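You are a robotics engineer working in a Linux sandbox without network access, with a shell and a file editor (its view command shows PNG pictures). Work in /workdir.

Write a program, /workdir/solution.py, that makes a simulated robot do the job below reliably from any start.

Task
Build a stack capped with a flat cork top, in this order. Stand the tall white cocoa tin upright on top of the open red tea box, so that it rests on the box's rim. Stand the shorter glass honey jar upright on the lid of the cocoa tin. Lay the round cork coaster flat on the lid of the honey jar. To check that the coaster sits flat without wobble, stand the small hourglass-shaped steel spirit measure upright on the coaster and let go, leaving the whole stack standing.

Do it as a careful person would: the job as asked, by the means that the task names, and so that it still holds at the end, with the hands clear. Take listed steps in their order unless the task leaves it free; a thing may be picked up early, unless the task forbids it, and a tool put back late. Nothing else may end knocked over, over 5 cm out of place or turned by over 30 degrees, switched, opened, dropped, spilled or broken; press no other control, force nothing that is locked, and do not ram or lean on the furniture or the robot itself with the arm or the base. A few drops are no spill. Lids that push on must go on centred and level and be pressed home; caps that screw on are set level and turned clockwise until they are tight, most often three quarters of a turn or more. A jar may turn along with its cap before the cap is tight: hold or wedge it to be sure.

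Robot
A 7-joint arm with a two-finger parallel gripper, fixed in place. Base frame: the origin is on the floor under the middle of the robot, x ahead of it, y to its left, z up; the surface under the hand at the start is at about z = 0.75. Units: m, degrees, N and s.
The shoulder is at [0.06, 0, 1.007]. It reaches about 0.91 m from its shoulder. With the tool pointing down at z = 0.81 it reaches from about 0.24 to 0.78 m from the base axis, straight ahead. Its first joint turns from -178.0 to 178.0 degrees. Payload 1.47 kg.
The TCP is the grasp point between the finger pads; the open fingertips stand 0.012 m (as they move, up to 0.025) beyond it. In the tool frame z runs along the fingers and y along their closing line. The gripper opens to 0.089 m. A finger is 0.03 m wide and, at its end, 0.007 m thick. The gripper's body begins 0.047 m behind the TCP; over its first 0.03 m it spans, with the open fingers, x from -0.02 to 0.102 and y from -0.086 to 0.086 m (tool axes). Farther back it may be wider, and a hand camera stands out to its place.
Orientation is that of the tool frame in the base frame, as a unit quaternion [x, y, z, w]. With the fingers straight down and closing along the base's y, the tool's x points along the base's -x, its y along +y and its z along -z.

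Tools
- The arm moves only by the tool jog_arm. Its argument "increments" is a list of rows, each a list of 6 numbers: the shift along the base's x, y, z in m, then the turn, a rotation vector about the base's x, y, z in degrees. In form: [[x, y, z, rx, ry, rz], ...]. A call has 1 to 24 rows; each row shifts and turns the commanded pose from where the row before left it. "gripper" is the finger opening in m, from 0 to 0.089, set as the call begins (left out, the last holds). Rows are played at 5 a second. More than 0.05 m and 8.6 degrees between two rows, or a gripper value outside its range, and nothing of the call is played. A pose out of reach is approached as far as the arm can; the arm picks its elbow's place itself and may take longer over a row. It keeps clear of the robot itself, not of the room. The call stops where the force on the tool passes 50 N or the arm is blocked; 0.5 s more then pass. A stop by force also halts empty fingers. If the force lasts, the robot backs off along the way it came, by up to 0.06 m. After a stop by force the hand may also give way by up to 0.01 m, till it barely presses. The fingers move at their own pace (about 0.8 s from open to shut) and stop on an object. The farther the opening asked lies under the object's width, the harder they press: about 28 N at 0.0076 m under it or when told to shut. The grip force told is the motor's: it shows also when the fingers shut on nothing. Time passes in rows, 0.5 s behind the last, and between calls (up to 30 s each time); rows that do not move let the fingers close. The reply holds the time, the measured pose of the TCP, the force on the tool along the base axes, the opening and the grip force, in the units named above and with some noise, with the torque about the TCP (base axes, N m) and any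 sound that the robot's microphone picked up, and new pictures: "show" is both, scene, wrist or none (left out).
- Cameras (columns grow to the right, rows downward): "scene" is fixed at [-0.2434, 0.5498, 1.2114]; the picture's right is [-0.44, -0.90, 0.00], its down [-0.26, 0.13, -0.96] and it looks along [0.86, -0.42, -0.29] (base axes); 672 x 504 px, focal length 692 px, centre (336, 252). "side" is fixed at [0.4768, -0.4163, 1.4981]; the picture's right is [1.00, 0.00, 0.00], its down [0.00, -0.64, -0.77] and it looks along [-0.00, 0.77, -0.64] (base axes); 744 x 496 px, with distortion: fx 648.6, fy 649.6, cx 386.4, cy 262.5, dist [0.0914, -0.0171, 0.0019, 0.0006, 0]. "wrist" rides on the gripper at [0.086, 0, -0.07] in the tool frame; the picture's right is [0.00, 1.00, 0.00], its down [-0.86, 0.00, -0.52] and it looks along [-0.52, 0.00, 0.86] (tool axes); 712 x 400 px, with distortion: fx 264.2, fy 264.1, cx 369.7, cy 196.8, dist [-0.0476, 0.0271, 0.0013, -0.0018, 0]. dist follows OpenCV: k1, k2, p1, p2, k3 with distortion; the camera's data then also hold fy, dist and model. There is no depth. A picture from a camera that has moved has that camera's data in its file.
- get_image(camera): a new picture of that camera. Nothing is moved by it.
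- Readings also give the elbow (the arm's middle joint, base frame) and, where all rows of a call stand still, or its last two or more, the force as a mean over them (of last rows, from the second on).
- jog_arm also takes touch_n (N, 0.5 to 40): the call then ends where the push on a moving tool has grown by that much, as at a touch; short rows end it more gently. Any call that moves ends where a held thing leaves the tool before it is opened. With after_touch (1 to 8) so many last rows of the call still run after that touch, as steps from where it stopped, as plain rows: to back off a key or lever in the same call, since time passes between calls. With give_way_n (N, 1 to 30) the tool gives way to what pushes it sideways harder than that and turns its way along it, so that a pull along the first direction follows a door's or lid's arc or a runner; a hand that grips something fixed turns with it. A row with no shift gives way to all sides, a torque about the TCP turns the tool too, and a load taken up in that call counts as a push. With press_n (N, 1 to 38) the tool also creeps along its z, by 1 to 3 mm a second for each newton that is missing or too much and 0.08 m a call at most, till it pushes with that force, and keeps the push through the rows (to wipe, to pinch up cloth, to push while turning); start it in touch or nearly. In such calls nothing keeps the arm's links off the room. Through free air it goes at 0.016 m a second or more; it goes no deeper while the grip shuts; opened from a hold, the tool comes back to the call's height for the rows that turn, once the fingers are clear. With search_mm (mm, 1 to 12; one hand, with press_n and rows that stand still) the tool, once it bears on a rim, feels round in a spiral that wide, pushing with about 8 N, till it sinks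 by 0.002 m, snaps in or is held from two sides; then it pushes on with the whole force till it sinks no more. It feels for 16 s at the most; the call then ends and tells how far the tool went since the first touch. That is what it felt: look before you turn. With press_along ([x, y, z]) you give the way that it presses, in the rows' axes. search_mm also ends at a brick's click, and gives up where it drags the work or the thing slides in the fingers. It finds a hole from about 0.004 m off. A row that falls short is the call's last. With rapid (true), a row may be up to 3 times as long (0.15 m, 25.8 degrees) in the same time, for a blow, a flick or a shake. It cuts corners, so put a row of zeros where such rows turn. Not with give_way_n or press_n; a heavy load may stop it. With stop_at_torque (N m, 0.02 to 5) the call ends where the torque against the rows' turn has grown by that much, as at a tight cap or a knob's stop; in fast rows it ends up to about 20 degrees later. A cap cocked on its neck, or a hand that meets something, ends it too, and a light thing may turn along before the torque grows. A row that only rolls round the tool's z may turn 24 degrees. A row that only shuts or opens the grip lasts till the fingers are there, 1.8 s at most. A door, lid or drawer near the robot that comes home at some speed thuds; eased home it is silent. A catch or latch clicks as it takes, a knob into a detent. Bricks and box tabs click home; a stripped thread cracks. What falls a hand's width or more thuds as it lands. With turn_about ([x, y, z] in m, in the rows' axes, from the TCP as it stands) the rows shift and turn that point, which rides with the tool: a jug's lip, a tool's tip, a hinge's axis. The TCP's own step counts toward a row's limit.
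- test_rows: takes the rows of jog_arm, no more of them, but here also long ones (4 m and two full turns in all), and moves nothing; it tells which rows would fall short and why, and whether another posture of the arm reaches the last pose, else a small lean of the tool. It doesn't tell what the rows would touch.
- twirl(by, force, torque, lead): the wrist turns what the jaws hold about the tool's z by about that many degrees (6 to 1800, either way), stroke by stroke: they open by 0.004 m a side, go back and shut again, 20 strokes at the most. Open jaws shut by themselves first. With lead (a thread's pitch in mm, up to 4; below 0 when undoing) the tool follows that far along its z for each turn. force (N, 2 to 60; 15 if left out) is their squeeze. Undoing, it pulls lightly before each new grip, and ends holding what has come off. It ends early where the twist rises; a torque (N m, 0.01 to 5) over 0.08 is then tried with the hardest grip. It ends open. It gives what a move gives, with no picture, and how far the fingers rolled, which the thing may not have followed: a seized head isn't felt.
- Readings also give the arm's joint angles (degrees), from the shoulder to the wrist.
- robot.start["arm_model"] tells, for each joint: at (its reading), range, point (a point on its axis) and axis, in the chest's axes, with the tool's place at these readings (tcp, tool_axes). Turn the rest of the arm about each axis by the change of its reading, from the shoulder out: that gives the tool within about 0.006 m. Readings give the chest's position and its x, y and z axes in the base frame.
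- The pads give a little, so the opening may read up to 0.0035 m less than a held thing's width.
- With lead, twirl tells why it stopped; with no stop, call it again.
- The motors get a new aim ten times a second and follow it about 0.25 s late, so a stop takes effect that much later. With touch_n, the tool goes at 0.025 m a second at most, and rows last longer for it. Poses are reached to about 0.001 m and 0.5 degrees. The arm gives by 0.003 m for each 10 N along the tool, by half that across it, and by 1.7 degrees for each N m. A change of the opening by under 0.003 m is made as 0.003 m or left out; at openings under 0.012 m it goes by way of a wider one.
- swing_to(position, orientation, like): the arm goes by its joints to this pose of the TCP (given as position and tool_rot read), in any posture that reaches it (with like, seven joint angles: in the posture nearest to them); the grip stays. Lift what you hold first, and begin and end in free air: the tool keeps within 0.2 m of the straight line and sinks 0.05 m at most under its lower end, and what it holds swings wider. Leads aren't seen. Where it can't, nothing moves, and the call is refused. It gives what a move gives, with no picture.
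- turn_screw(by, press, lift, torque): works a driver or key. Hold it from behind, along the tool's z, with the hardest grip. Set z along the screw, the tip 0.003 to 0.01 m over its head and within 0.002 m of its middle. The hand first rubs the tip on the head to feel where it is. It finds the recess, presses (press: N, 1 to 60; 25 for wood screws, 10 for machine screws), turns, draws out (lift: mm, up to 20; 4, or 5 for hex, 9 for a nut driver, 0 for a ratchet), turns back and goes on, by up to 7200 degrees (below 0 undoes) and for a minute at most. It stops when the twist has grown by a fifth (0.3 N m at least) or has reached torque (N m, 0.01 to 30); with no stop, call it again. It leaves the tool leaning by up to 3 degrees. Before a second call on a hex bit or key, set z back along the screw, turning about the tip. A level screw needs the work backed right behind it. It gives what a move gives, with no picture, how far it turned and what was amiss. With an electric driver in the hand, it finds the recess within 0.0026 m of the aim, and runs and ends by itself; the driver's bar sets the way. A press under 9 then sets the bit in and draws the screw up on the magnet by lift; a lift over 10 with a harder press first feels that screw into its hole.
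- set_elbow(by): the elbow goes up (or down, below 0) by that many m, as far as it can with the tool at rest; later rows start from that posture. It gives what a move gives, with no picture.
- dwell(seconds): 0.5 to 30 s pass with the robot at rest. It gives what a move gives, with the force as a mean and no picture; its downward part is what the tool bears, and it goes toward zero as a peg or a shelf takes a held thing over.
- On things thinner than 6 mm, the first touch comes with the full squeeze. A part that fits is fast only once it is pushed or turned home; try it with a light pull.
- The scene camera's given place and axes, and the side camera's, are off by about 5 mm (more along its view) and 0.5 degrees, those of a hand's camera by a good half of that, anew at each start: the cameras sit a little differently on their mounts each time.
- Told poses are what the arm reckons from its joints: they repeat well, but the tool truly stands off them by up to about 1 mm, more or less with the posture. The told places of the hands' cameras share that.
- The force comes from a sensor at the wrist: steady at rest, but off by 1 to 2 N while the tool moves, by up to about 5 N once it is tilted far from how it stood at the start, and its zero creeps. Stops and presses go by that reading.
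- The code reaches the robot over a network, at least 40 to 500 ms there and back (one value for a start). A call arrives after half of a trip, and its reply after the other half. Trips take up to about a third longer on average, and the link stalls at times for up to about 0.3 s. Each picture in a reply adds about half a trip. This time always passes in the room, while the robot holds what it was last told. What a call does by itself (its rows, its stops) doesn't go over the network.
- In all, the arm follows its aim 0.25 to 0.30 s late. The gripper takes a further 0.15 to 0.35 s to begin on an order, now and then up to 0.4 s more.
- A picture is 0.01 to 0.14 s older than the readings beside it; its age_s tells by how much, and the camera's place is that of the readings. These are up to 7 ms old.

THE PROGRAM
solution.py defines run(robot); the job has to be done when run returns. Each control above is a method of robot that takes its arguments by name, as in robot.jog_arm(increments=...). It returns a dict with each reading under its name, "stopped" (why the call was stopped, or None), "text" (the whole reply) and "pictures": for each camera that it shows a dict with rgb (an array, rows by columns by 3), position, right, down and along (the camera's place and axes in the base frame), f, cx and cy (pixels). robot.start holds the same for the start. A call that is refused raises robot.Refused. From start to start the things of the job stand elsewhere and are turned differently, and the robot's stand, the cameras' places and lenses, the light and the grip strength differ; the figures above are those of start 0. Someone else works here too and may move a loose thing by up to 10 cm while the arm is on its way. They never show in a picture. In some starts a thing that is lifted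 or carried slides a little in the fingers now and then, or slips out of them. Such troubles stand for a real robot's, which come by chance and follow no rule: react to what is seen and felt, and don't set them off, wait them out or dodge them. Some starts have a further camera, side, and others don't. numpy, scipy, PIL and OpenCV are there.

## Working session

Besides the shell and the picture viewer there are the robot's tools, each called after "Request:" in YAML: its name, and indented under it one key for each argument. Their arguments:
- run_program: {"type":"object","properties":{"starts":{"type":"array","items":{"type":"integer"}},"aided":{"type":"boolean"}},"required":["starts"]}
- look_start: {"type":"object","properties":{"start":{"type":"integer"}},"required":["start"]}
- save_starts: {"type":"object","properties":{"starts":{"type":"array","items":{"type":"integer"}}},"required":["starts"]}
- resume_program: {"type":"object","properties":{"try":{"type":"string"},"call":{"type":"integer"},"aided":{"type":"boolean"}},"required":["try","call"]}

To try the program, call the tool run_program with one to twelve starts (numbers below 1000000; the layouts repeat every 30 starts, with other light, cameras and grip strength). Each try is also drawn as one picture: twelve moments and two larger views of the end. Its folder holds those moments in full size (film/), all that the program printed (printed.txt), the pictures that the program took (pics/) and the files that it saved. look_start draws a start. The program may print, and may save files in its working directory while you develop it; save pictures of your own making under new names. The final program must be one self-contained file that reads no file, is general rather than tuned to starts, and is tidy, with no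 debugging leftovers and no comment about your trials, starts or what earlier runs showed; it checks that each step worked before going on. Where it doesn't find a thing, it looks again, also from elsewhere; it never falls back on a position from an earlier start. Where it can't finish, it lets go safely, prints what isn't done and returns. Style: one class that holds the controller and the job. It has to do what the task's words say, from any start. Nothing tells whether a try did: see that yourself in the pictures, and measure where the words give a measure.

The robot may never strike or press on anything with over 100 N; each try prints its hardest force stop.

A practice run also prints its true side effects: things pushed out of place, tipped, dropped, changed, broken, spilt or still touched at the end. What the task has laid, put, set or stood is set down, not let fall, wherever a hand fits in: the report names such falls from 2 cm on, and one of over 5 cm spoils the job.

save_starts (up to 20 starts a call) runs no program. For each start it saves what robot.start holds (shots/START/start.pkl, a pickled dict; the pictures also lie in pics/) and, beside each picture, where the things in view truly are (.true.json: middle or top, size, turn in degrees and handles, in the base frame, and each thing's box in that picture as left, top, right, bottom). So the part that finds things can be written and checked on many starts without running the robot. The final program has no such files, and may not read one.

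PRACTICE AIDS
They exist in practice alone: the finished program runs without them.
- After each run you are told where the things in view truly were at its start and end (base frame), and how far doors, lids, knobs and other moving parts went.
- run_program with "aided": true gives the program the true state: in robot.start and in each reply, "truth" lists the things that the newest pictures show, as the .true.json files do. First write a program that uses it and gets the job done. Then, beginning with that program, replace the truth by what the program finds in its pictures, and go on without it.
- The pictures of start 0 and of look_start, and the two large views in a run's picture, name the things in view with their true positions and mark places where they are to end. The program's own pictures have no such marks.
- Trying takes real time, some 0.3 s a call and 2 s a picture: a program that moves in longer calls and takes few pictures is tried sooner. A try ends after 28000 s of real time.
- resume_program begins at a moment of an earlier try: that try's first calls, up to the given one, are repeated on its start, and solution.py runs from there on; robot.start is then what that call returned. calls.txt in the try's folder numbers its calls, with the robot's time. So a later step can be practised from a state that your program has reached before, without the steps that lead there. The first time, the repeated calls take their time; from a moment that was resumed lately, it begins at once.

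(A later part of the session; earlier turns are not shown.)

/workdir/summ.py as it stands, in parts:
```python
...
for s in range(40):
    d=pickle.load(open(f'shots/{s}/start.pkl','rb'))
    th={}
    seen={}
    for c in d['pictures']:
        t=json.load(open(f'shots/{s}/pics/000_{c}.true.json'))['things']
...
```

```bash
cd /workdir; mkdir -p view; cat > mont.py <<'E'
import pickle,numpy as np,cv2,sys
def mont(ims,cols,w):
    out=[]
    for im in ims:
        h=int(im.shape[0]*w/im.shape[1]); out.append(cv2.resize(im,(w,h),interpolation=cv2.INTER_AREA))
    H=max(o.shape[0] for o in out)
    out=[np.pad(o,((0,H-o.shape[0]),(0,0),(0,0))) for o in out]
    while len(out)%cols: out.append(np.zeros_like(out[0]))
    return np.vstack([np.hstack(out[i:i+cols]) for i in range(0,len(out),cols)])
if __name__=='__main__':
  for c in ['scene','side','wrist']:
    for k in range(3):
        ims=[]
        for s in range(k*9+1,k*9+10):
            im=pickle.load(open(f'shots/{s}/start.pkl','rb'))['pictures'][c]['rgb'][:,:,::-1].copy()
            cv2.putText(im,str(s),(5,30),0,1,(0,255,0),2); ims.append(im)
        cv2.imwrite(f'view/m_{c}{k}.jpg',mont(ims,3,660))
E
python3 mont.py
```

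```text
(no output)
```

View /workdir/view/m_scene0.jpg

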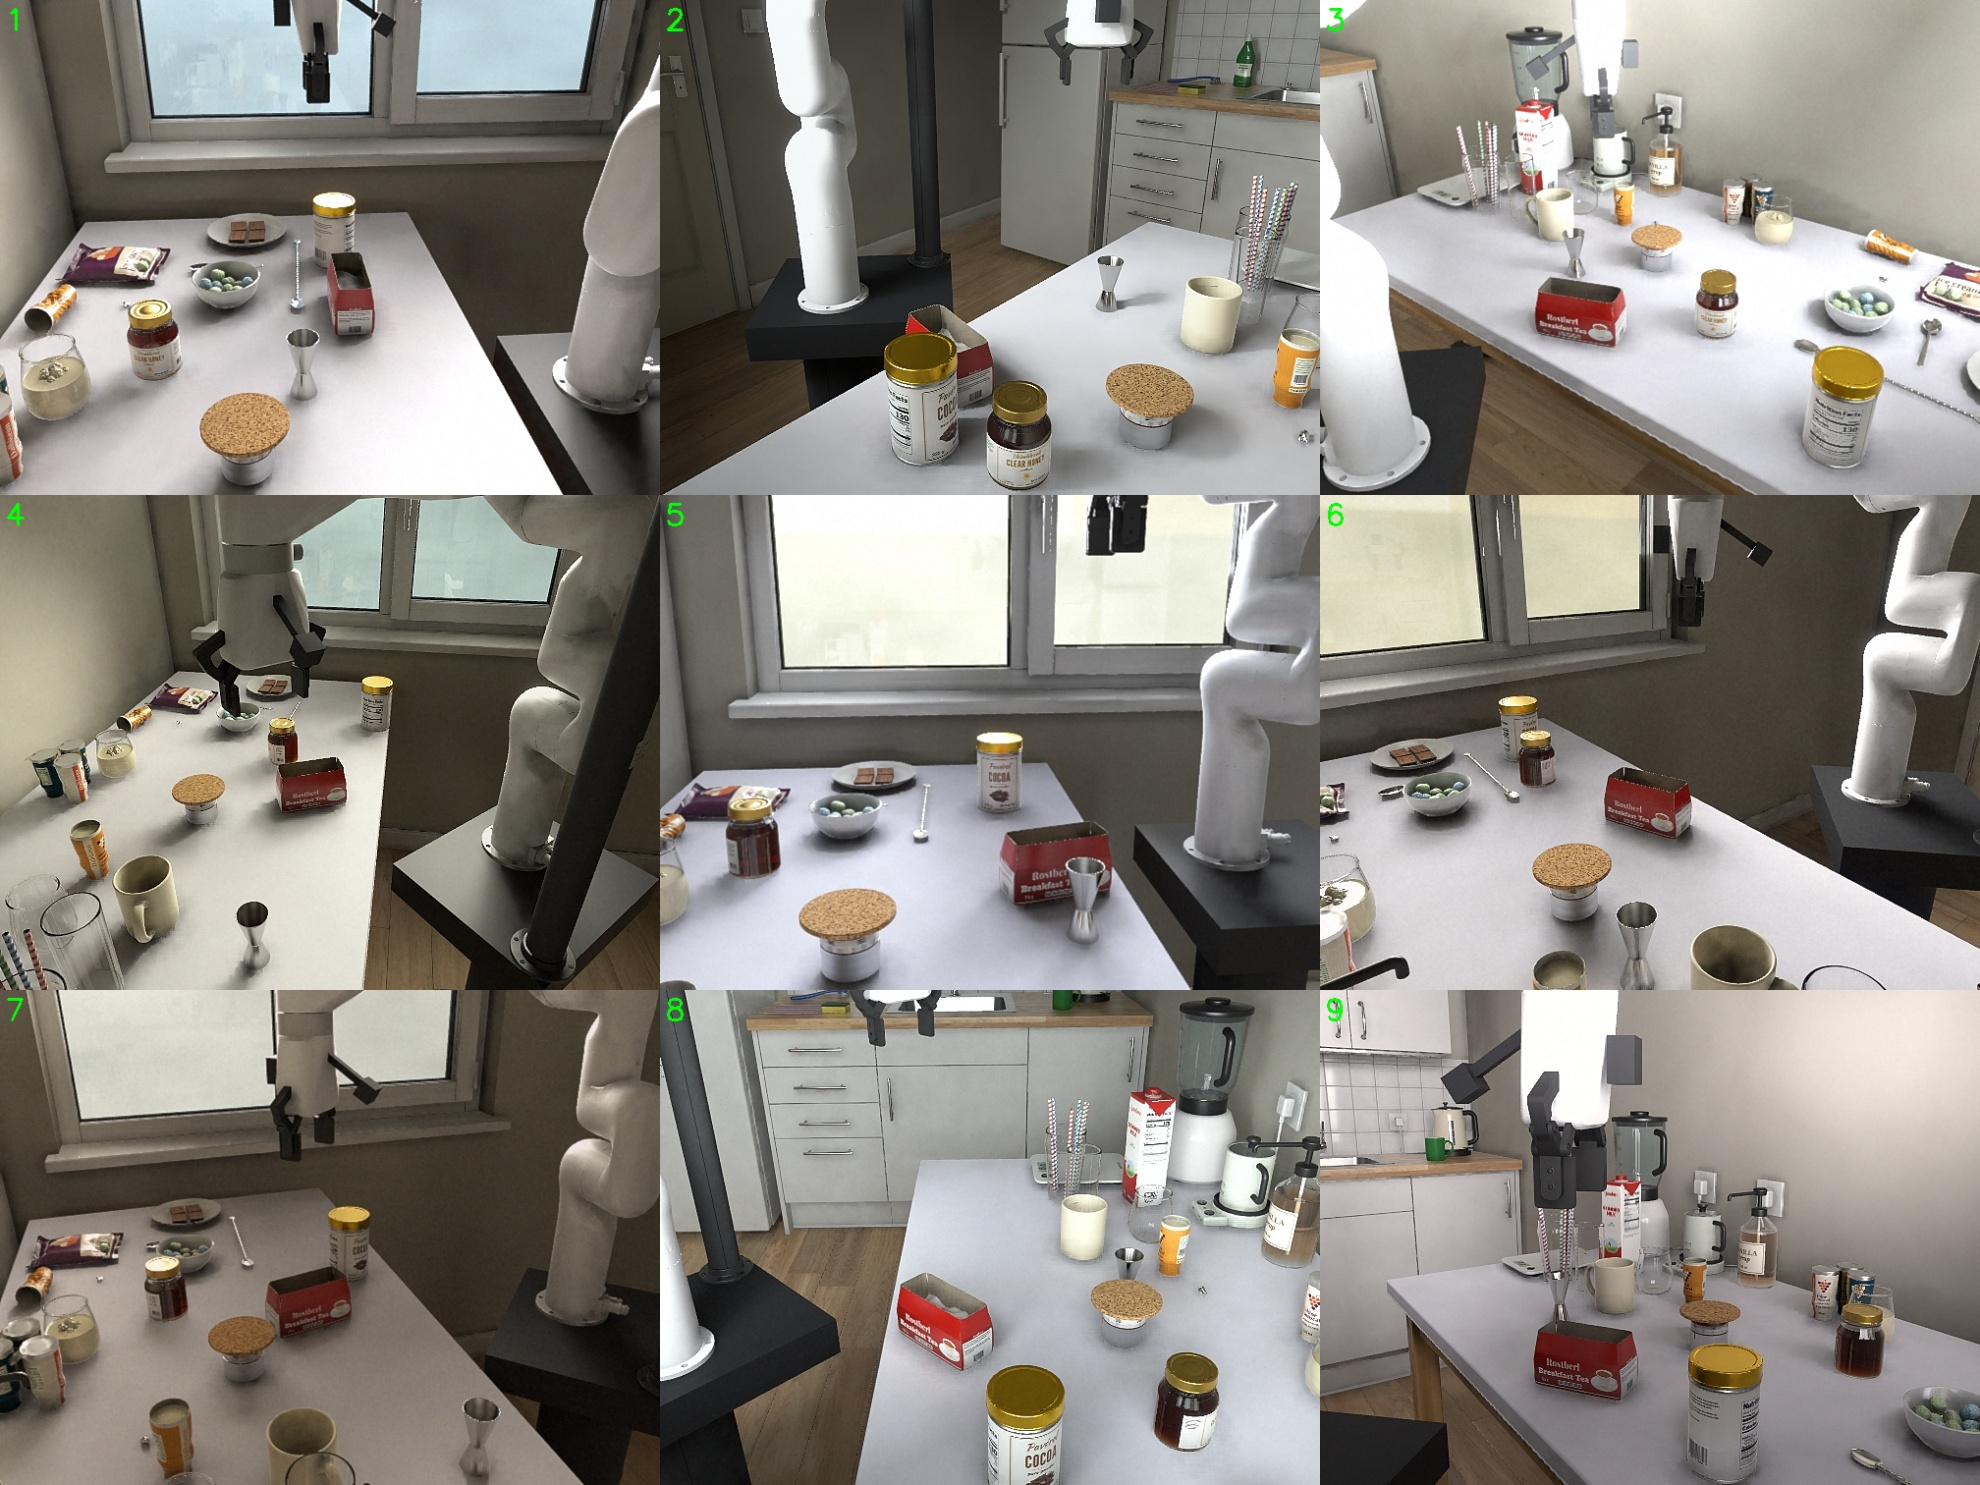

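View /workdir/view/m_wrist0.jpg

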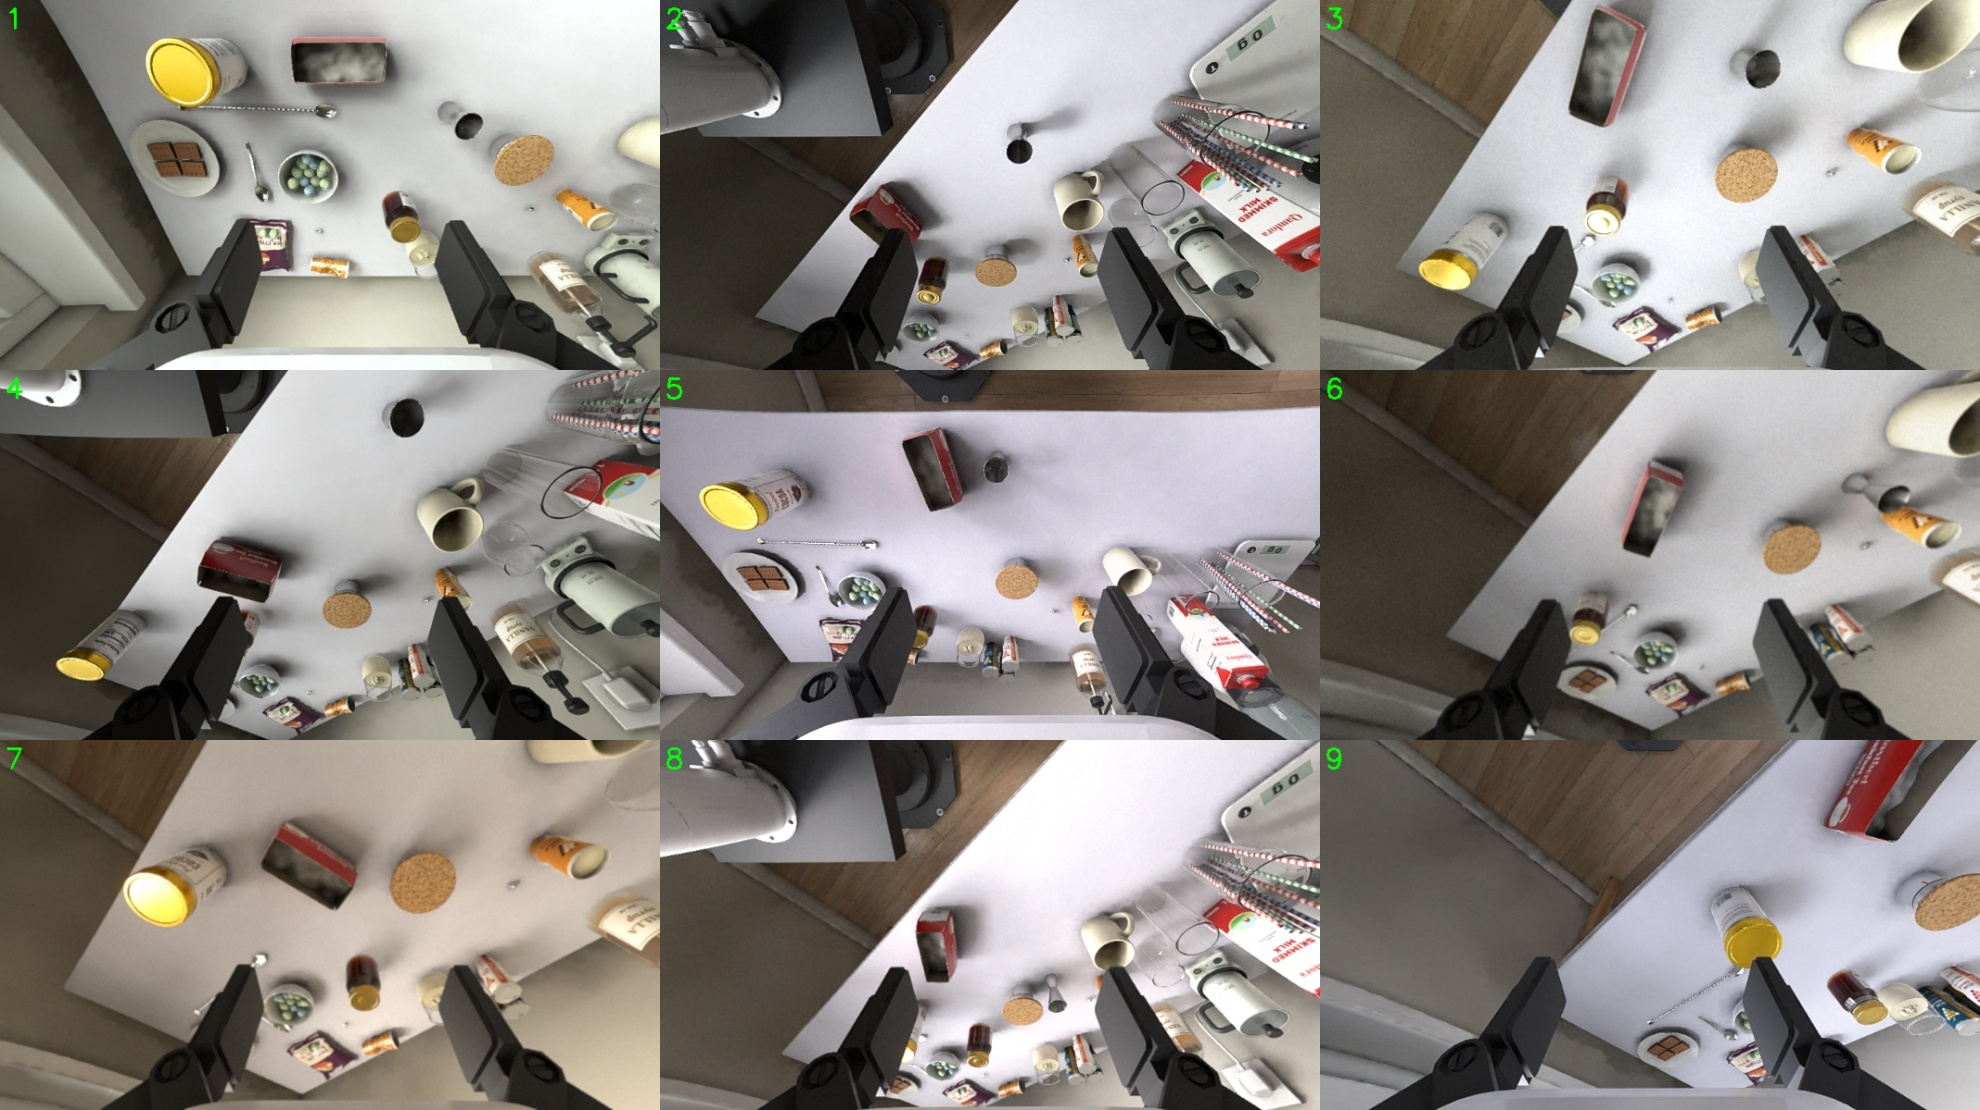

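```bash
cd /workdir; cat > layouts.py <<'E'
import pickle,json,numpy as np
def truth(s):
    th={}
    import glob
    for f in glob.glob(f'shots/{s}/pics/*.true.json'):
        for x in json.load(open(f))['things']:
            k=x['name']
            if k=='lid': k='tin lid' if x['size'][0]>0.07 else 'jar lid'
            th[k]=x
    return th
if __name__=='__main__':
  for s in range(30):
    th=truth(s); c=np.array(th['coaster']['centre'][:2]); a=np.radians(th['coaster']['yaw']+90)
    R=np.array([[np.cos(a),np.sin(a)],[-np.sin(a),np.cos(a)]])
    f=lambda p: np.round(R@(np.array(p[:2])-c),2).tolist()
    print(s,'sh',f([0.06,0]),'box',f(th['tea box']['centre']),'meas',f(th['spirit measure']['centre']),'tin',f(th['cocoa tin']['centre']),'jar',f(th['honey jar']['centre']))
  done=set()
  for s in range(40):
    th=truth(s); c=np.array(th['coaster']['centre'][:2]); a=np.radians(th['coaster']['yaw']+90)
    R=np.array([[np.cos(a),np.sin(a)],[-np.sin(a),np.cos(a)]])
    for k,x in th.items():
        if k not in done:
            done.add(k); print(k,np.round(R@(np.array(x.get('centre',x.get('top',[0,0]))[:2])-c),3),x)
E
python3 layouts.py
```

```text
0 sh [-0.66, -0.01] box [-0.16, -0.18] meas [-0.16, 0.0] tin [-0.27, -0.31] jar [0.14, -0.15]
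1 sh [-0.49, -0.12] box [-0.16, -0.33] meas [-0.07, -0.13] tin [-0.15, -0.52] jar [0.14, -0.2]
2 sh [-0.61, -0.01] box [-0.26, -0.07] meas [-0.2, 0.26] tin [-0.19, -0.18] jar [-0.08, -0.15]
3 sh [-0.61, -0.01] box [-0.26, -0.04] meas [-0.13, 0.1] tin [-0.25, -0.47] jar [-0.12, -0.21]
4 sh [-0.61, -0.01] box [-0.21, -0.09] meas [-0.2, 0.3] tin [-0.31, -0.46] jar [-0.11, -0.24]
5 sh [-0.54, -0.27] box [-0.25, -0.16] meas [-0.26, -0.04] tin [-0.21, -0.49] jar [0.16, -0.26]
6 sh [-0.66, 0.04] box [-0.22, -0.13] meas [0.01, 0.15] tin [-0.18, -0.54] jar [-0.14, -0.39]
7 sh [-0.61, -0.01] box [-0.13, -0.11] meas [-0.24, 0.28] tin [-0.26, -0.26] jar [0.1, -0.21]
8 sh [-0.66, -0.01] box [-0.26, -0.01] meas [0.02, 0.09] tin [-0.16, -0.26] jar [0.03, -0.2]
9 sh [-0.66, -0.06] box [-0.23, 0.0] meas [-0.14, 0.26] tin [-0.21, -0.26] jar [0.13, -0.2]
10 sh [-0.66, -0.01] box [-0.19, -0.16] meas [-0.17, 0.11] tin [-0.27, -0.38] jar [0.07, -0.14]
11 sh [-0.66, 0.04] box [-0.13, -0.04] meas [-0.21, 0.12] tin [-0.24, -0.27] jar [0.04, -0.15]
12 sh [-0.66, -0.06] box [-0.22, -0.12] meas [-0.27, 0.2] tin [-0.19, -0.38] jar [0.13, -0.22]
13 sh [-0.61, -0.06] box [-0.29, -0.06] meas [-0.21, 0.25] tin [-0.29, -0.18] jar [0.02, -0.18]
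14 sh [-0.66, -0.06] box [-0.14, -0.03] meas [-0.3, 0.06] tin [-0.18, -0.18] jar [0.14, -0.14]
15 sh [-0.66, 0.04] box [-0.14, -0.12] meas [-0.22, 0.01] tin [-0.31, -0.17] jar [-0.01, -0.16]
16 sh [-0.61, -0.16] box [-0.18, -0.15] meas [-0.25, 0.01] tin [-0.27, -0.33] jar [0.13, -0.23]
17 sh [-0.61, -0.06] box [-0.14, -0.24] meas [-0.18, 0.04] tin [-0.26, -0.17] jar [0.12, -0.18]
18 sh [-0.61, 0.04] box [-0.27, 0.06] meas [-0.16, 0.24] tin [-0.29, -0.19] jar [-0.17, -0.23]
19 sh [-0.61, -0.06] box [-0.28, -0.23] meas [-0.3, 0.19] tin [-0.17, -0.38] jar [-0.06, -0.25]
20 sh [-0.61, -0.01] box [-0.16, -0.19] meas [-0.21, 0.24] tin [-0.23, -0.42] jar [0.03, -0.15]
21 sh [-0.61, -0.01] box [-0.27, -0.07] meas [-0.26, 0.17] tin [-0.2, -0.37] jar [-0.06, -0.13]
22 sh [-0.66, 0.04] box [-0.18, -0.09] meas [-0.02, 0.1] tin [-0.28, -0.39] jar [-0.06, -0.22]
23 sh [-0.71, -0.01] box [-0.24, -0.1] meas [-0.14, 0.14] tin [-0.18, -0.37] jar [-0.23, -0.25]
24 sh [-0.66, -0.01] box [-0.12, -0.17] meas [-0.32, -0.08] tin [-0.19, -0.54] jar [0.01, -0.23]
25 sh [-0.49, -0.52] box [-0.23, -0.13] meas [-0.14, 0.0] tin [-0.23, -0.44] jar [0.21, -0.31]
26 sh [-0.71, 0.04] box [-0.26, 0.07] meas [-0.05, 0.11] tin [-0.28, -0.35] jar [0.02, -0.11]
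27 sh [-0.66, -0.01] box [-0.22, -0.07] meas [-0.27, 0.11] tin [-0.25, -0.45] jar [-0.24, -0.26]
28 sh [-0.71, -0.01] box [0.06, -0.15] meas [-0.33, -0.04] tin [-0.29, -0.15] jar [-0.16, -0.32]
29 sh [-0.66, -0.06] box [-0.28, -0.22] meas [-0.17, 0.29] tin [-0.21, -0.37] jar [-0.09, -0.27]
cocoa tin [-0.266 -0.313] {'name': 'cocoa tin', 'centre': [0.549, 0.065, 0.813], 'size': [0.078, 0.078, 0.126], 'yaw': 96.0, 'tilt': 0, 'foot_top_z': [0.75, 0.876], 'box': [366, 296, 423, 377]}
tea box [-0.163 -0.175] {'name': 'tea box', 'centre': [0.525, 0.235, 0.789], 'size': [0.14, 0.066, 0.078], 'yaw': 8.0, 'tilt': 0, 'foot_top_z': [0.75, 0.828], 'box': [248, 322, 342, 425]}
honey jar [ 0.144 -0.151] {'name': 'honey jar', 'centre': [0.725, 0.469, 0.798], 'size': [0.07, 0.07, 0.096], 'yaw': 70.0, 'tilt': 0, 'foot_top_z': [0.75, 0.846], 'box': [58, 316, 114, 381]}
tin lid [-0.266 -0.313] {'name': 'lid', 'centre': [0.549, 0.065, 0.87], 'size': [0.086, 0.086, 0.018], 'yaw': 96.0, 'tilt': 0, 'foot_top_z': [0.861, 0.879], 'box': [366, 273, 424, 304]}
coaster [0. 0.] {'name': 'coaster', 'centre': [0.516, 0.474, 0.815], 'size': [0.1, 0.1, 0.006], 'yaw': -45.0, 'tilt': 0, 'foot_top_z': [0.812, 0.818], 'box': [58, 374, 149, 421]}
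jar lid [ 0.144 -0.151] {'name': 'lid', 'centre': [0.725, 0.469, 0.842], 'size': [0.06, 0.059, 0.014], 'yaw': 70.0, 'tilt': 0, 'foot_top_z': [0.835, 0.849], 'box': [60, 299, 105, 324]}
spirit measure [-0.159  0.004] {'name': 'spirit measure', 'centre': [0.401, 0.364, 0.794], 'size': [0.044, 0.042, 0.088], 'yaw': -80.0, 'tilt': 0, 'foot_top_z': [0.75, 0.838], 'box': [205, 392, 247, 483]}
blue ice cream ball [ 0.03  -0.378] {'name': 'blue ice cream ball', 'centre': [0.58, -0.258, 0.767], 'size': [0.024, 0.024, 0.024], 'yaw': 110.0, 'tilt': 0, 'foot_top_z': [0.755, 0.779]}
green ice cream ball [ 0.05 -0.39] {'name': 'green ice cream ball', 'centre': [0.6, -0.27, 0.767], 'size': [0.024, 0.024, 0.024], 'yaw': -90.0, 'tilt': 0, 'foot_top_z': [0.755, 0.779], 'box': [225, 289, 237, 297]}
small bowl [ 0.05 -0.39] {'name': 'small bowl', 'centre': [0.6, -0.27, 0.773], 'size': [0.116, 0.116, 0.047], 'yaw': -90.0, 'tilt': 0, 'foot_top_z': [0.75, 0.797], 'box': [195, 266, 265, 314]}
bar spoon [-0.075 -0.48 ] {'name': 'bar spoon', 'centre': [0.475, -0.36, 0.754], 'size': [0.29, 0.024, 0.007], 'yaw': 88.0, 'tilt': 0, 'foot_top_z': [0.75, 0.757], 'handles': [[0.473, -0.404, 0.753]], 'box': [296, 244, 310, 315]}
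paper straw [-0.     0.488] {'name': 'paper straw', 'centre': [0.136, 0.783, 0.858], 'size': [0.197, 0.006, 0.006], 'yaw': 31.0, 'tilt': 95, 'foot_top_z': [0.76, 0.957], 'box': [635, 190, 648, 224]}
mug [-0.03   0.276] {'name': 'mug', 'centre': [0.265, 0.612, 0.797], 'size': [0.116, 0.078, 0.095], 'yaw': 155.0, 'tilt': 0, 'foot_top_z': [0.75, 0.845], 'handles': [[0.217, 0.634, 0.805]], 'box': [530, 281, 594, 360]}
tall glass [-0.01  0.38] {'name': 'tall glass', 'centre': [0.205, 0.7, 0.825], 'size': [0.064, 0.062, 0.15], 'yaw': -45.0, 'tilt': 0, 'foot_top_z': [0.75, 0.9], 'box': [578, 230, 630, 330]}
dial [0. 0.] {'name': 'dial', 'centre': [0.481, 0.439, 0.798], 'moves': 'turns', 'axis': [0.0, 0.0, -1.0], 'pivot': [0.481, 0.439, 0.789], 'now': 0.0, 'shut_open': [0.0, 355.0], 'box': [327, 251, 359, 262]}
kitchen timer [0. 0.] {'name': 'kitchen timer', 'centre': [0.481, 0.439, 0.767], 'size': [0.062, 0.062, 0.034], 'yaw': -45.0, 'tilt': 0, 'foot_top_z': [0.75, 0.784], 'box': [327, 255, 359, 277]}
opened yoghurt bottle [0.115 0.18 ] {'name': 'opened yoghurt bottle', 'centre': [0.435, 0.647, 0.799], 'size': [0.046, 0.046, 0.097], 'yaw': 125.0, 'tilt': 0, 'foot_top_z': [0.75, 0.847], 'box': [299, 184, 320, 231]}
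```

```bash
cd /workdir; cat > plotlay.py <<'E'
import numpy as np,cv2
from layouts import truth
from mont import mont
ims=[]
for s in range(30):
    th=truth(s); c=np.array(th['coaster']['centre'][:2]); a=np.radians(th['coaster']['yaw']+90)
    R=np.array([[np.cos(a),np.sin(a)],[-np.sin(a),np.cos(a)]])
    im=np.full((330,330,3),255,np.uint8)
    S=300
    def P(q): return (int(130-q[1]*S),int(90-q[0]*S))
    f=lambda p:R@(np.array(p[:2])-c)
    for k,r,col in [('coaster',.05,(80,140,200)),('spirit measure',.022,(120,120,120)),('cocoa tin',.043,(0,220,255)),('honey jar',.035,(0,0,100))]:
        cv2.circle(im,P(f(th[k]['centre'])),int(r*S),col,-1)
    b=th['tea box']; y=np.radians(b['yaw']); u=np.array([np.cos(y),np.sin(y)]); v=np.array([-u[1],u[0]])
    cv2.fillPoly(im,[np.array([P(f(np.array(b['centre'][:2])+i*.07*u+j*.033*v)) for i,j in[(1,1),(1,-1),(-1,-1),(-1,1)]])],(0,0,255))
    for q,r in [((-.03,.276),.05),((-.01,.38),.032),((.115,.18),.023),((.05,-.39),.058),((0,.488),.04),((.24,-.12),.04)]:
        cv2.circle(im,P(q),int(r*S),(0,160,0),1)
    cv2.circle(im,P(f([.06,0])),15,(0,0,0),-1)
    cv2.putText(im,str(s),(5,20),0,.7,(0,0,0),2); cv2.rectangle(im,(0,0),(329,329),(0,0,0))
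    ims.append(im)
cv2.imwrite('view/lay.png',mont(ims,6,300))
E
python3 plotlay.py
```

```text
(no output)
```

View /workdir/view/lay.png

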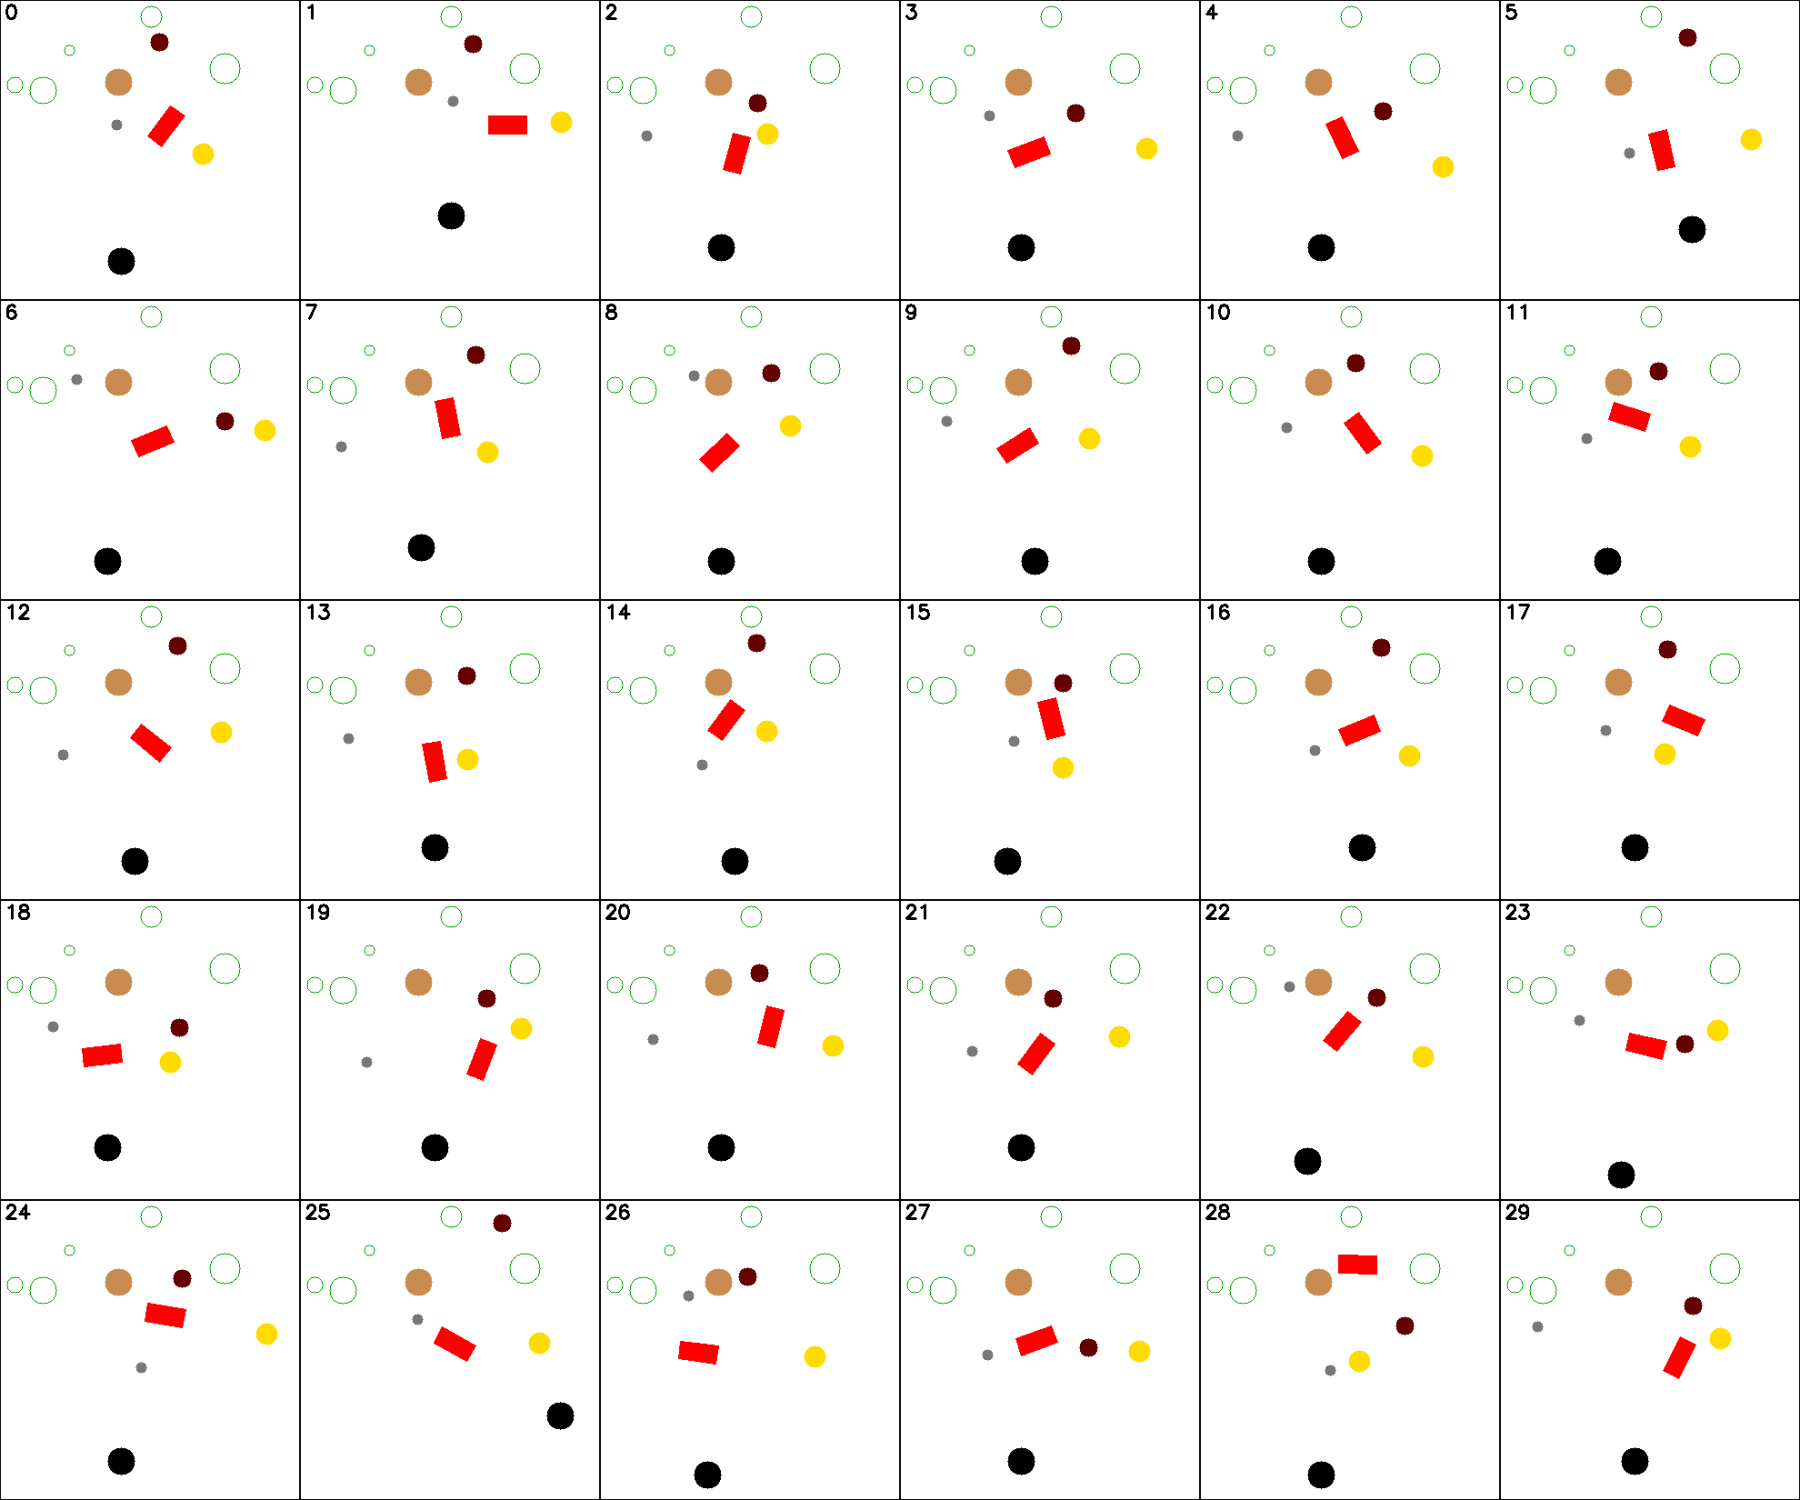

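```bash
cd /workdir; cat > exlib.py <<'E'
import numpy as np, pickle, time
from scipy.spatial.transform import Rotation as Rot
def tool(az,pitch,roll=0):
    return (Rot.from_euler('z',az,degrees=True)*Rot.from_euler('y',180-pitch,degrees=True)*Rot.from_euler('z',180+roll,degrees=True)).as_matrix()
class Ex:
    def __init__(s,robot):
        s.r=robot; s.last=robot.start; s.log=[]
        s.p=np.array(s.last['position']); s.R=Rot.from_quat(s.last['tool_rot']).as_matrix()
    def note(s,r,tag=''):
        s.last=r
        print(tag,'t',r['time'],'p',r['position'],'q',r['joint angles'],'F',r['wrist_force'],'T',r['ft_torque'],'o',r['opening'],r['finger_force'],r['stopped'] or '')
        s.log.append((tag,r)); return r
    def sync(s):
        s.p=np.array(s.last['position']); s.R=Rot.from_quat(s.last['tool_rot']).as_matrix()
    def go(s,p=None,R=None,step=0.03,tag='',**k):
        p=s.p if p is None else np.array(p,float); R=s.R if R is None else R
        d=p-s.p; w=Rot.from_matrix(R@s.R.T).as_rotvec(degrees=True)
        n=max(1,int(np.ceil(max(np.linalg.norm(d)/step,np.linalg.norm(w)/7))))
        row=(np.r_[d,w]/n).tolist()
        while n>0:
            m=min(n,24); n-=m
            kk=dict(k)
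            if n>0: kk.pop('show',None)
            r=s.r.jog_arm(increments=[row]*m,**kk); s.note(r,tag)
            if r['stopped']: s.sync(); return r
        s.p=p; s.R=R; return r
    def grip(s,g,**k): return s.note(s.r.jog_arm(increments=[[0]*6]*3,gripper=g,**k),'grip')
    def truth(s,name):
        for t in s.r.start['truth']:
            if t['name']==name: return t
    def save(s): pickle.dump(s.log,open('log.pkl','wb'))
E
cat > solution.py <<'E'
import sys,os
sys.path.insert(0,'/workdir')
from exlib import *
def run(robot):
    print(os.getcwd(),[m for m in dir(robot) if not m.startswith('_')],robot.start.keys())
    e=Ex(robot)
    tin=np.array(e.truth('cocoa tin')['centre']); box=np.array(e.truth('tea box')['centre']); jar=np.array(e.truth('honey jar')['centre']); co=np.array(e.truth('coaster')['centre'])
    r=robot.test_rows(increments=[[0.1,0,0,0,0,0],[0.4,0,0,0,0,0]]); print(r)
    R=tool(0,0)
    r=robot.swing_to(position=[tin[0],tin[1],1.05],orientation=Rot.from_matrix(R).as_quat().tolist(),like=[0,-10,0,90,0,90,0]); print(r['text']); e.note(r,'swing'); e.sync()
    e.go([tin[0],tin[1],1.05],R,show='wrist')
    e.go([tin[0],tin[1],0.92],R,show='wrist')
    r=e.go([tin[0],tin[1],0.862],R,touch_n=4,show='both'); print(r['text'])
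    e.grip(0.0,show='wrist')
    e.go([tin[0],tin[1],0.96],R,show='both')
    e.note(robot.dwell(seconds=1))
    e.go([box[0],box[1],0.96],R,show='both')
    r=e.go([box[0],box[1],0.93],R,touch_n=3,step=0.002,show='both'); print(r['text'])
    e.note(robot.dwell(seconds=1))
    e.grip(0.089,show='wrist')
    e.go(e.p+[0,0,0.1],show='both')
    az=np.degrees(np.arctan2(jar[1],jar[0]-.06))
    R2=tool(az,35)
    e.go([jar[0]-.06,jar[1]-.04,1.0],R2,show='wrist')
    g=np.array([jar[0],jar[1],0.822])
    e.go(g-0.08*R2[:,2],R2,show='wrist')
    e.go(g,R2,touch_n=4,show='both')
    e.grip(0.0,show='wrist')
    e.go(g+[0,0,0.23],show='both')
    e.note(robot.dwell(seconds=1))
    e.go([box[0],box[1],0.822+.207+.02],show='both')
    r=e.go([box[0],box[1],0.822+.207-.01],touch_n=3,step=0.002,show='both'); print(r['text'])
    e.note(robot.dwell(seconds=1))
    e.grip(0.089,show='wrist')
    e.go(e.p-0.1*R2[:,2],show='both')
    e.save()
E
```

```text
(no output)
```

Request:
run_program:
  starts: [0]
  aided: true

```text
start 0: the program ran to its end; ended at 62 s after 24 calls; force stops 0; side effects: none; picture: runs/003_start0/film.png
truly, at the start (base frame, m): cocoa tin middle [0.549, 0.065, 0.813], turned 96.0 degrees; tea box middle [0.525, 0.235, 0.789], turned 8.0 degrees; honey jar middle [0.725, 0.469, 0.798], turned 70.0 degrees; lid middle [0.549, 0.065, 0.87], turned 96.0 degrees; coaster middle [0.516, 0.474, 0.815], turned -45.0 degrees; lid middle [0.725, 0.469, 0.842], turned 70.0 degrees; spirit measure middle [0.401, 0.364, 0.794], turned -80.0 degrees
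truly, at the end (base frame, m): cocoa tin middle [0.525, 0.235, 0.891], turned 96.0 degrees; tea box middle [0.525, 0.235, 0.789], turned 8.0 degrees; honey jar middle [0.525, 0.234, 1.005], turned 72.0 degrees; lid middle [0.525, 0.235, 0.948], turned 96.0 degrees; coaster middle [0.516, 0.474, 0.815], turned -45.0 degrees; lid middle [0.525, 0.234, 1.05], turned 72.0 degrees; spirit measure middle [0.401, 0.364, 0.794], turned -80.0 degrees; dial middle [0.516, 0.474, 0.798], turned to 0.0 degrees (shut 0.0, open 355.0); kitchen timer middle [0.516, 0.474, 0.767], turned -45.0 degrees
truly, parts that move: dial turns from 0 (shut) to 355 (open) degrees: 0 at the start, 0 to 0 on the way, 0 at the end
9, 0.2353, 0.9412] q [30.6, 11.0, -3.9, 107.7, 0.6, 61.3, 26.1] F [0.0, -0.1, 0.2] T [0.02, 0.0, 0.0] o 0.0888 0.0 
 t 30.7 p [0.5247, 0.2343, 1.0408] q [30.1, 8.1, -3.6, 95.0, 0.3, 76.9, 26.2] F [-0.1, -0.4, -0.4] T [0.06, -0.01, 0.0] o 0.0888 0.0 
 t 34.0 p [0.6654, 0.4283, 0.9993] q [31.6, 30.8, 4.6, 84.0, -3.8, 30.4, 2.5] F [0.0, 0.3, -1.3] T [0.02, -0.09, -0.01] o 0.0888 0.1 
 t 36.2 p [0.6872, 0.4419, 0.8871] q [32.2, 43.7, 3.6, 81.9, -4.9, 19.6, 3.2] F [0.1, 0.3, -1.1] T [0.02, -0.06, -0.01] o 0.0888 0.0 
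 t 40.8 p [0.7251, 0.4683, 0.8217] q [33.0, 60.9, 3.3, 62.4, -4.9, 22.0, 2.8] F [-0.1, 0.2, -0.8] T [0.01, -0.08, -0.02] o 0.0888 0.1 
grip t 43.4 p [0.7249, 0.4688, 0.8224] q [32.9, 60.7, 3.6, 62.6, -4.9, 21.8, 2.6] F [-0.8, 2.5, 0.6] T [0.06, -0.05, -0.02] o 0.0697 27.7 
 t 46.2 p [0.7244, 0.4678, 1.0499] q [33.3, 52.8, 4.7, 38.9, -4.0, 53.7, 1.3] F [-0.1, 0.0, -6.4] T [0.05, -0.1, 0.0] o 0.0697 27.7 
 t 48.6 p [0.7249, 0.4679, 1.052] q [33.3, 52.8, 4.7, 38.6, -4.0, 53.8, 1.4] F [-0.1, 0.1, -6.2] T [0.04, -0.09, -0.01] o 0.0697 27.6 
 t 51.9 p [0.5252, 0.2339, 1.049] q [20.6, -13.9, 4.8, 132.0, 14.8, 28.2, -20.3] F [-0.1, 0.1, -5.5] T [0.02, -0.05, -0.01] o 0.0697 28.0 
 t 55.5 p [0.5251, 0.2346, 1.0309] q [21.0, -12.7, 4.7, 133.9, 15.7, 25.1, -21.2] F [-0.5, 0.2, -4.4] T [-0.02, -0.09, -0.03] o 0.0692 27.0 stopped in row 11: the force on the tool changed by as much as was asked; the commanded pose now lies on the row's line, as far along as the tool got
time: 55.5
position: [0.5251, 0.2346, 1.0309]
tool_rot: [0.91, 0.287, 0.284, -0.094]
wrist_force: [-0.5, 0.2, -4.4]
ft_torque: [-0.02, -0.09, -0.03]
opening: 0.0692
finger_force: 27.0
joint angles: [21.0, -12.7, 4.7, 133.9, 15.7, 25.1, -21.2]
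elbow: [0.0458, -0.001, 1.304]
joints allow a turn about the tool's z of: [220.0, -210.0]
chest position: [0.0, -0.0, 1.0071]
chest axes: [[1.0, 0.0, -0.0001], [0.0, 1.0, 0.0], [0.0001, 0.0, 1.0]]
stopped in row 11: the force on the tool changed by as much as was asked; the commanded pose now lies on the row's line, as far along as the tool got
 t 57.8 p [0.5249, 0.2336, 1.0307] q [21.0, -12.9, 4.6, 134.1, 15.8, 25.0, -21.4] F [-0.3, 0.3, -4.2] T [0.0, -0.14, -0.01] o 0.0692 27.7 
grip t 59.9 p [0.5249, 0.2336, 1.0306] q [21.0, -12.8, 4.6, 134.1, 15.8, 25.0, -21.4] F [-0.1, 0.3, -0.8] T [0.01, -0.07, -0.02] o 0.0888 0.1 
 t 61.9 p [0.4779, 0.2008, 1.1132] q [19.4, -27.5, 3.3, 132.9, 13.6, 41.0, -19.8] F [-0.2, 0.2, -1.0] T [0.02, -0.09, -0.02] o 0.0888 0.1
```

```bash
cd /workdir; ls runs/003_start0 runs/003_start0/*/; head -50 runs/003_start0/printed.txt | cut -c1-420; cat runs/003_start0/calls.txt | head -8
```

```text
runs/003_start0:
calls.txt
film
film.png
log.pkl
pics
printed.txt
solution.py

runs/003_start0/film/:
00_0s.png
01_6s.png
02_11s.png
03_21s.png
04_24s.png
05_31s.png
06_36s.png
07_41s.png
08_46s.png
09_55s.png
10_62s.png
11_62s.png

runs/003_start0/pics/:
000_scene.json
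000_scene.png
000_side.json
000_side.png
000_wrist.json
000_wrist.png
003_wrist.json
003_wrist.png
005_wrist.json
005_wrist.png
006_scene.json
006_scene.png
006_wrist.json
006_wrist.png
007_wrist.json
007_wrist.png
008_scene.json
008_scene.png
008_wrist.json
008_wrist.png
010_scene.json
010_scene.png
010_wrist.json
010_wrist.png
011_scene.json
011_scene.png
011_wrist.json
011_wrist.png
013_wrist.json
013_wrist.png
014_scene.json
014_scene.png
014_wrist.json
014_wrist.png
015_wrist.json
015_wrist.png
016_wrist.json
016_wrist.png
018_scene.json
018_scene.png
018_wrist.json
018_wrist.png
019_wrist.json
019_wrist.png
020_scene.json
020_scene.png
020_wrist.json
020_wrist.png
022_scene.json
022_scene.png
022_wrist.json
022_wrist.png
023_scene.json
023_scene.png
023_wrist.json
023_wrist.png
025_wrist.json
025_wrist.png
026_scene.json
026_scene.png
026_wrist.json
026_wrist.png
/workdir/runs/003_start0 ['Refused', 'start'] dict_keys(['stopped', 'text', 'time', 'position', 'tool_rot', 'wrist_force', 'ft_torque', 'opening', 'finger_force', 'joint angles', 'elbow', 'chest position', 'chest axes', 'truth', 'pictures', 'arm_model'])
{'stopped': None, 'text': 'would fall short: row 2 (row 2: joint 7 at its end (1 is at the shoulder); short by 0.221 m and 0.0 degrees; no clear posture reaches the last pose from here)', 'would fall short': 'row 2 (row 2: joint 7 at its end (1 is at the shoulder); short by 0.221 m and 0.0 degrees; no clear posture reaches the last pose from here)', 'truth': [{'name': 'cocoa tin', 'centre': [0.549, 0.065, 0.813], 'si
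time: 4.4
position: [0.5492, 0.0652, 1.0495]
tool_rot: [1.0, -0.002, 0.0, -0.001]
wrist_force: [0.1, -0.2, 0.0]
ft_torque: [0.04, 0.01, 0.0]
opening: 0.0888
finger_force: 0.1
joint angles: [22.1, 2.8, -15.0, 100.2, 0.9, 77.1, 7.1]
elbow: [0.125, 0.0121, 1.297]
chest position: [-0.0001, -0.0, 1.0071]
chest axes: [[1.0, 0.0, 0.0], [0.0, 1.0, 0.0], [0.0, 0.0, 1.0]]
swing t 4.4 p [0.5492, 0.0652, 1.0495] q [22.1, 2.8, -15.0, 100.2, 0.9, 77.1, 7.1] F [0.1, -0.2, 0.0] T [0.04, 0.01, 0.0] o 0.0888 0.1 
 t 5.6 p [0.5487, 0.0642, 1.0507] q [22.1, 2.7, -15.0, 100.2, 0.8, 77.3, 7.0] F [-0.1, -0.3, -0.1] T [0.04, -0.01, 0.0] o 0.0888 0.1 
 t 7.9 p [0.5483, 0.0645, 0.9199] q [21.3, 7.3, -14.2, 116.5, 1.9, 56.5, 5.8] F [0.3, -0.2, 0.1] T [0.04, 0.05, 0.0] o 0.0888 0.0 
 t 11.4 p [0.5488, 0.0646, 0.8625] q [20.7, 12.2, -13.5, 120.5, 3.5, 47.7, 4.6] F [0.1, -0.2, 0.3] T [0.03, 0.02, 0.0] o 0.0888 0.0 
time: 11.4
position: [0.5488, 0.0646, 0.8625]
tool_rot: [1.0, 0.004, 0.001, 0.002]
wrist_force: [0.1, -0.2, 0.3]
ft_torque: [0.03, 0.02, 0.0]
opening: 0.0888
finger_force: 0.0
joint angles: [20.7, 12.2, -13.5, 120.5, 3.5, 47.7, 4.6]
elbow: [0.169, 0.028, 1.2831]
joints allow a turn about the tool's z of: [210.0, -180.0]
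chest position: [-0.0001, -0.0, 1.0071]
chest axes: [[1.0, 0.0, 0.0], [0.0, 1.0, 0.0], [0.0, 0.0, 1.0]]
grip t 14.3 p [0.5488, 0.0649, 0.863] q [20.7, 12.2, -13.5, 120.5, 3.5, 47.7, 4.7] F [-0.8, 0.0, 2.8] T [0.01, 0.01, 0.0] o 0.0849 27.3 
 t 16.3 p [0.5485, 0.0649, 0.9602] q [20.7, 4.8, -13.5, 112.5, 1.0, 62.8, 6.4] F [0.0, -0.1, -2.7] T [0.02, 0.0, 0.01] o 0.0849 27.8 
 t 18.6 p [0.5485, 0.0649, 0.9604] q [20.7, 4.8, -13.5, 112.5, 1.0, 62.7, 6.5] F [0.0, -0.1, -2.6] T [0.01, 0.0, 0.0] o 0.0849 27.6 
 t 20.8 p [0.5244, 0.2351, 0.9605] q [30.8, 10.0, -4.1, 105.8, 0.5, 64.2, 26.1] F [-0.1, -0.3, -2.3] T [0.05, 0.0, 0.0] o 0.0849 27.9 
 t 24.5 p [0.5247, 0.2351, 0.941] q [30.6, 11.0, -3.9, 107.8, 0.6, 61.3, 26.1] F [0.0, -0.1, -2.2] T [0.02, -0.01, 0.0] o 0.0849 27.6 stopped in row 12: the force on the tool changed by as much as was asked; the commanded pose now lies on the row's line, as far along as the tool got
time: 24.5
position: [0.5247, 0.2351, 0.941]
tool_rot: [1.0, 0.004, 0.001, 0.002]
wrist_force: [0.0, -0.1, -2.2]
ft_torque: [0.02, -0.01, 0.0]
opening: 0.0849
finger_force: 27.6
joint angles: [30.6, 11.0, -3.9, 107.8, 0.6, 61.3, 26.1]
elbow: [0.1538, 0.0521, 1.285]
joints allow a turn about the tool's z of: [150.0, -200.0]
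chest position: [-0.0001, -0.0, 1.0071]
chest axes: [[1.0, 0.0, 0.0], [0.0, 1.0, 0.0], [0.0, 0.0, 1.0]]
stopped in row 12: the force on the tool changed by as much as was asked; the commanded pose now lies on the row's line, as far along as the tool got
 t 26.8 p [0.5249, 0.2353, 0.9413] q [30.6, 11.0, -4.0, 107.7, 0.6, 61.3, 26.1] F [-0.2, 0.0, -2.3] T [0.01, -0.03, 0.0] o 0.0849 27.4 
grip t 28.7 p [0.5249, 0.2353, 0.9412] q [30.6, 11.0, -3.9, 107.7, 0.6, 61.3, 26.1] F [0.0, -0.1, 0.2] T [0.02, 0.0, 0.0] o 0.0888 0.0 
 t 30.7 p [0.5247, 0.2343, 1.0408] q [30.1, 8.1, -3.6, 95.0, 0.3, 76.9, 26.2] F [-0.1, -0.4, -0.4] T [0.06, -0.01, 0.0] o 0.0888 0.0 
1 0.2 s test_rows
2 4.4 s swing_to
3 5.6 s jog_arm
4 7.9 s jog_arm
5 11.4 s jog_arm
6 14.3 s jog_arm
7 16.3 s jog_arm
8 18.6 s dwell
```

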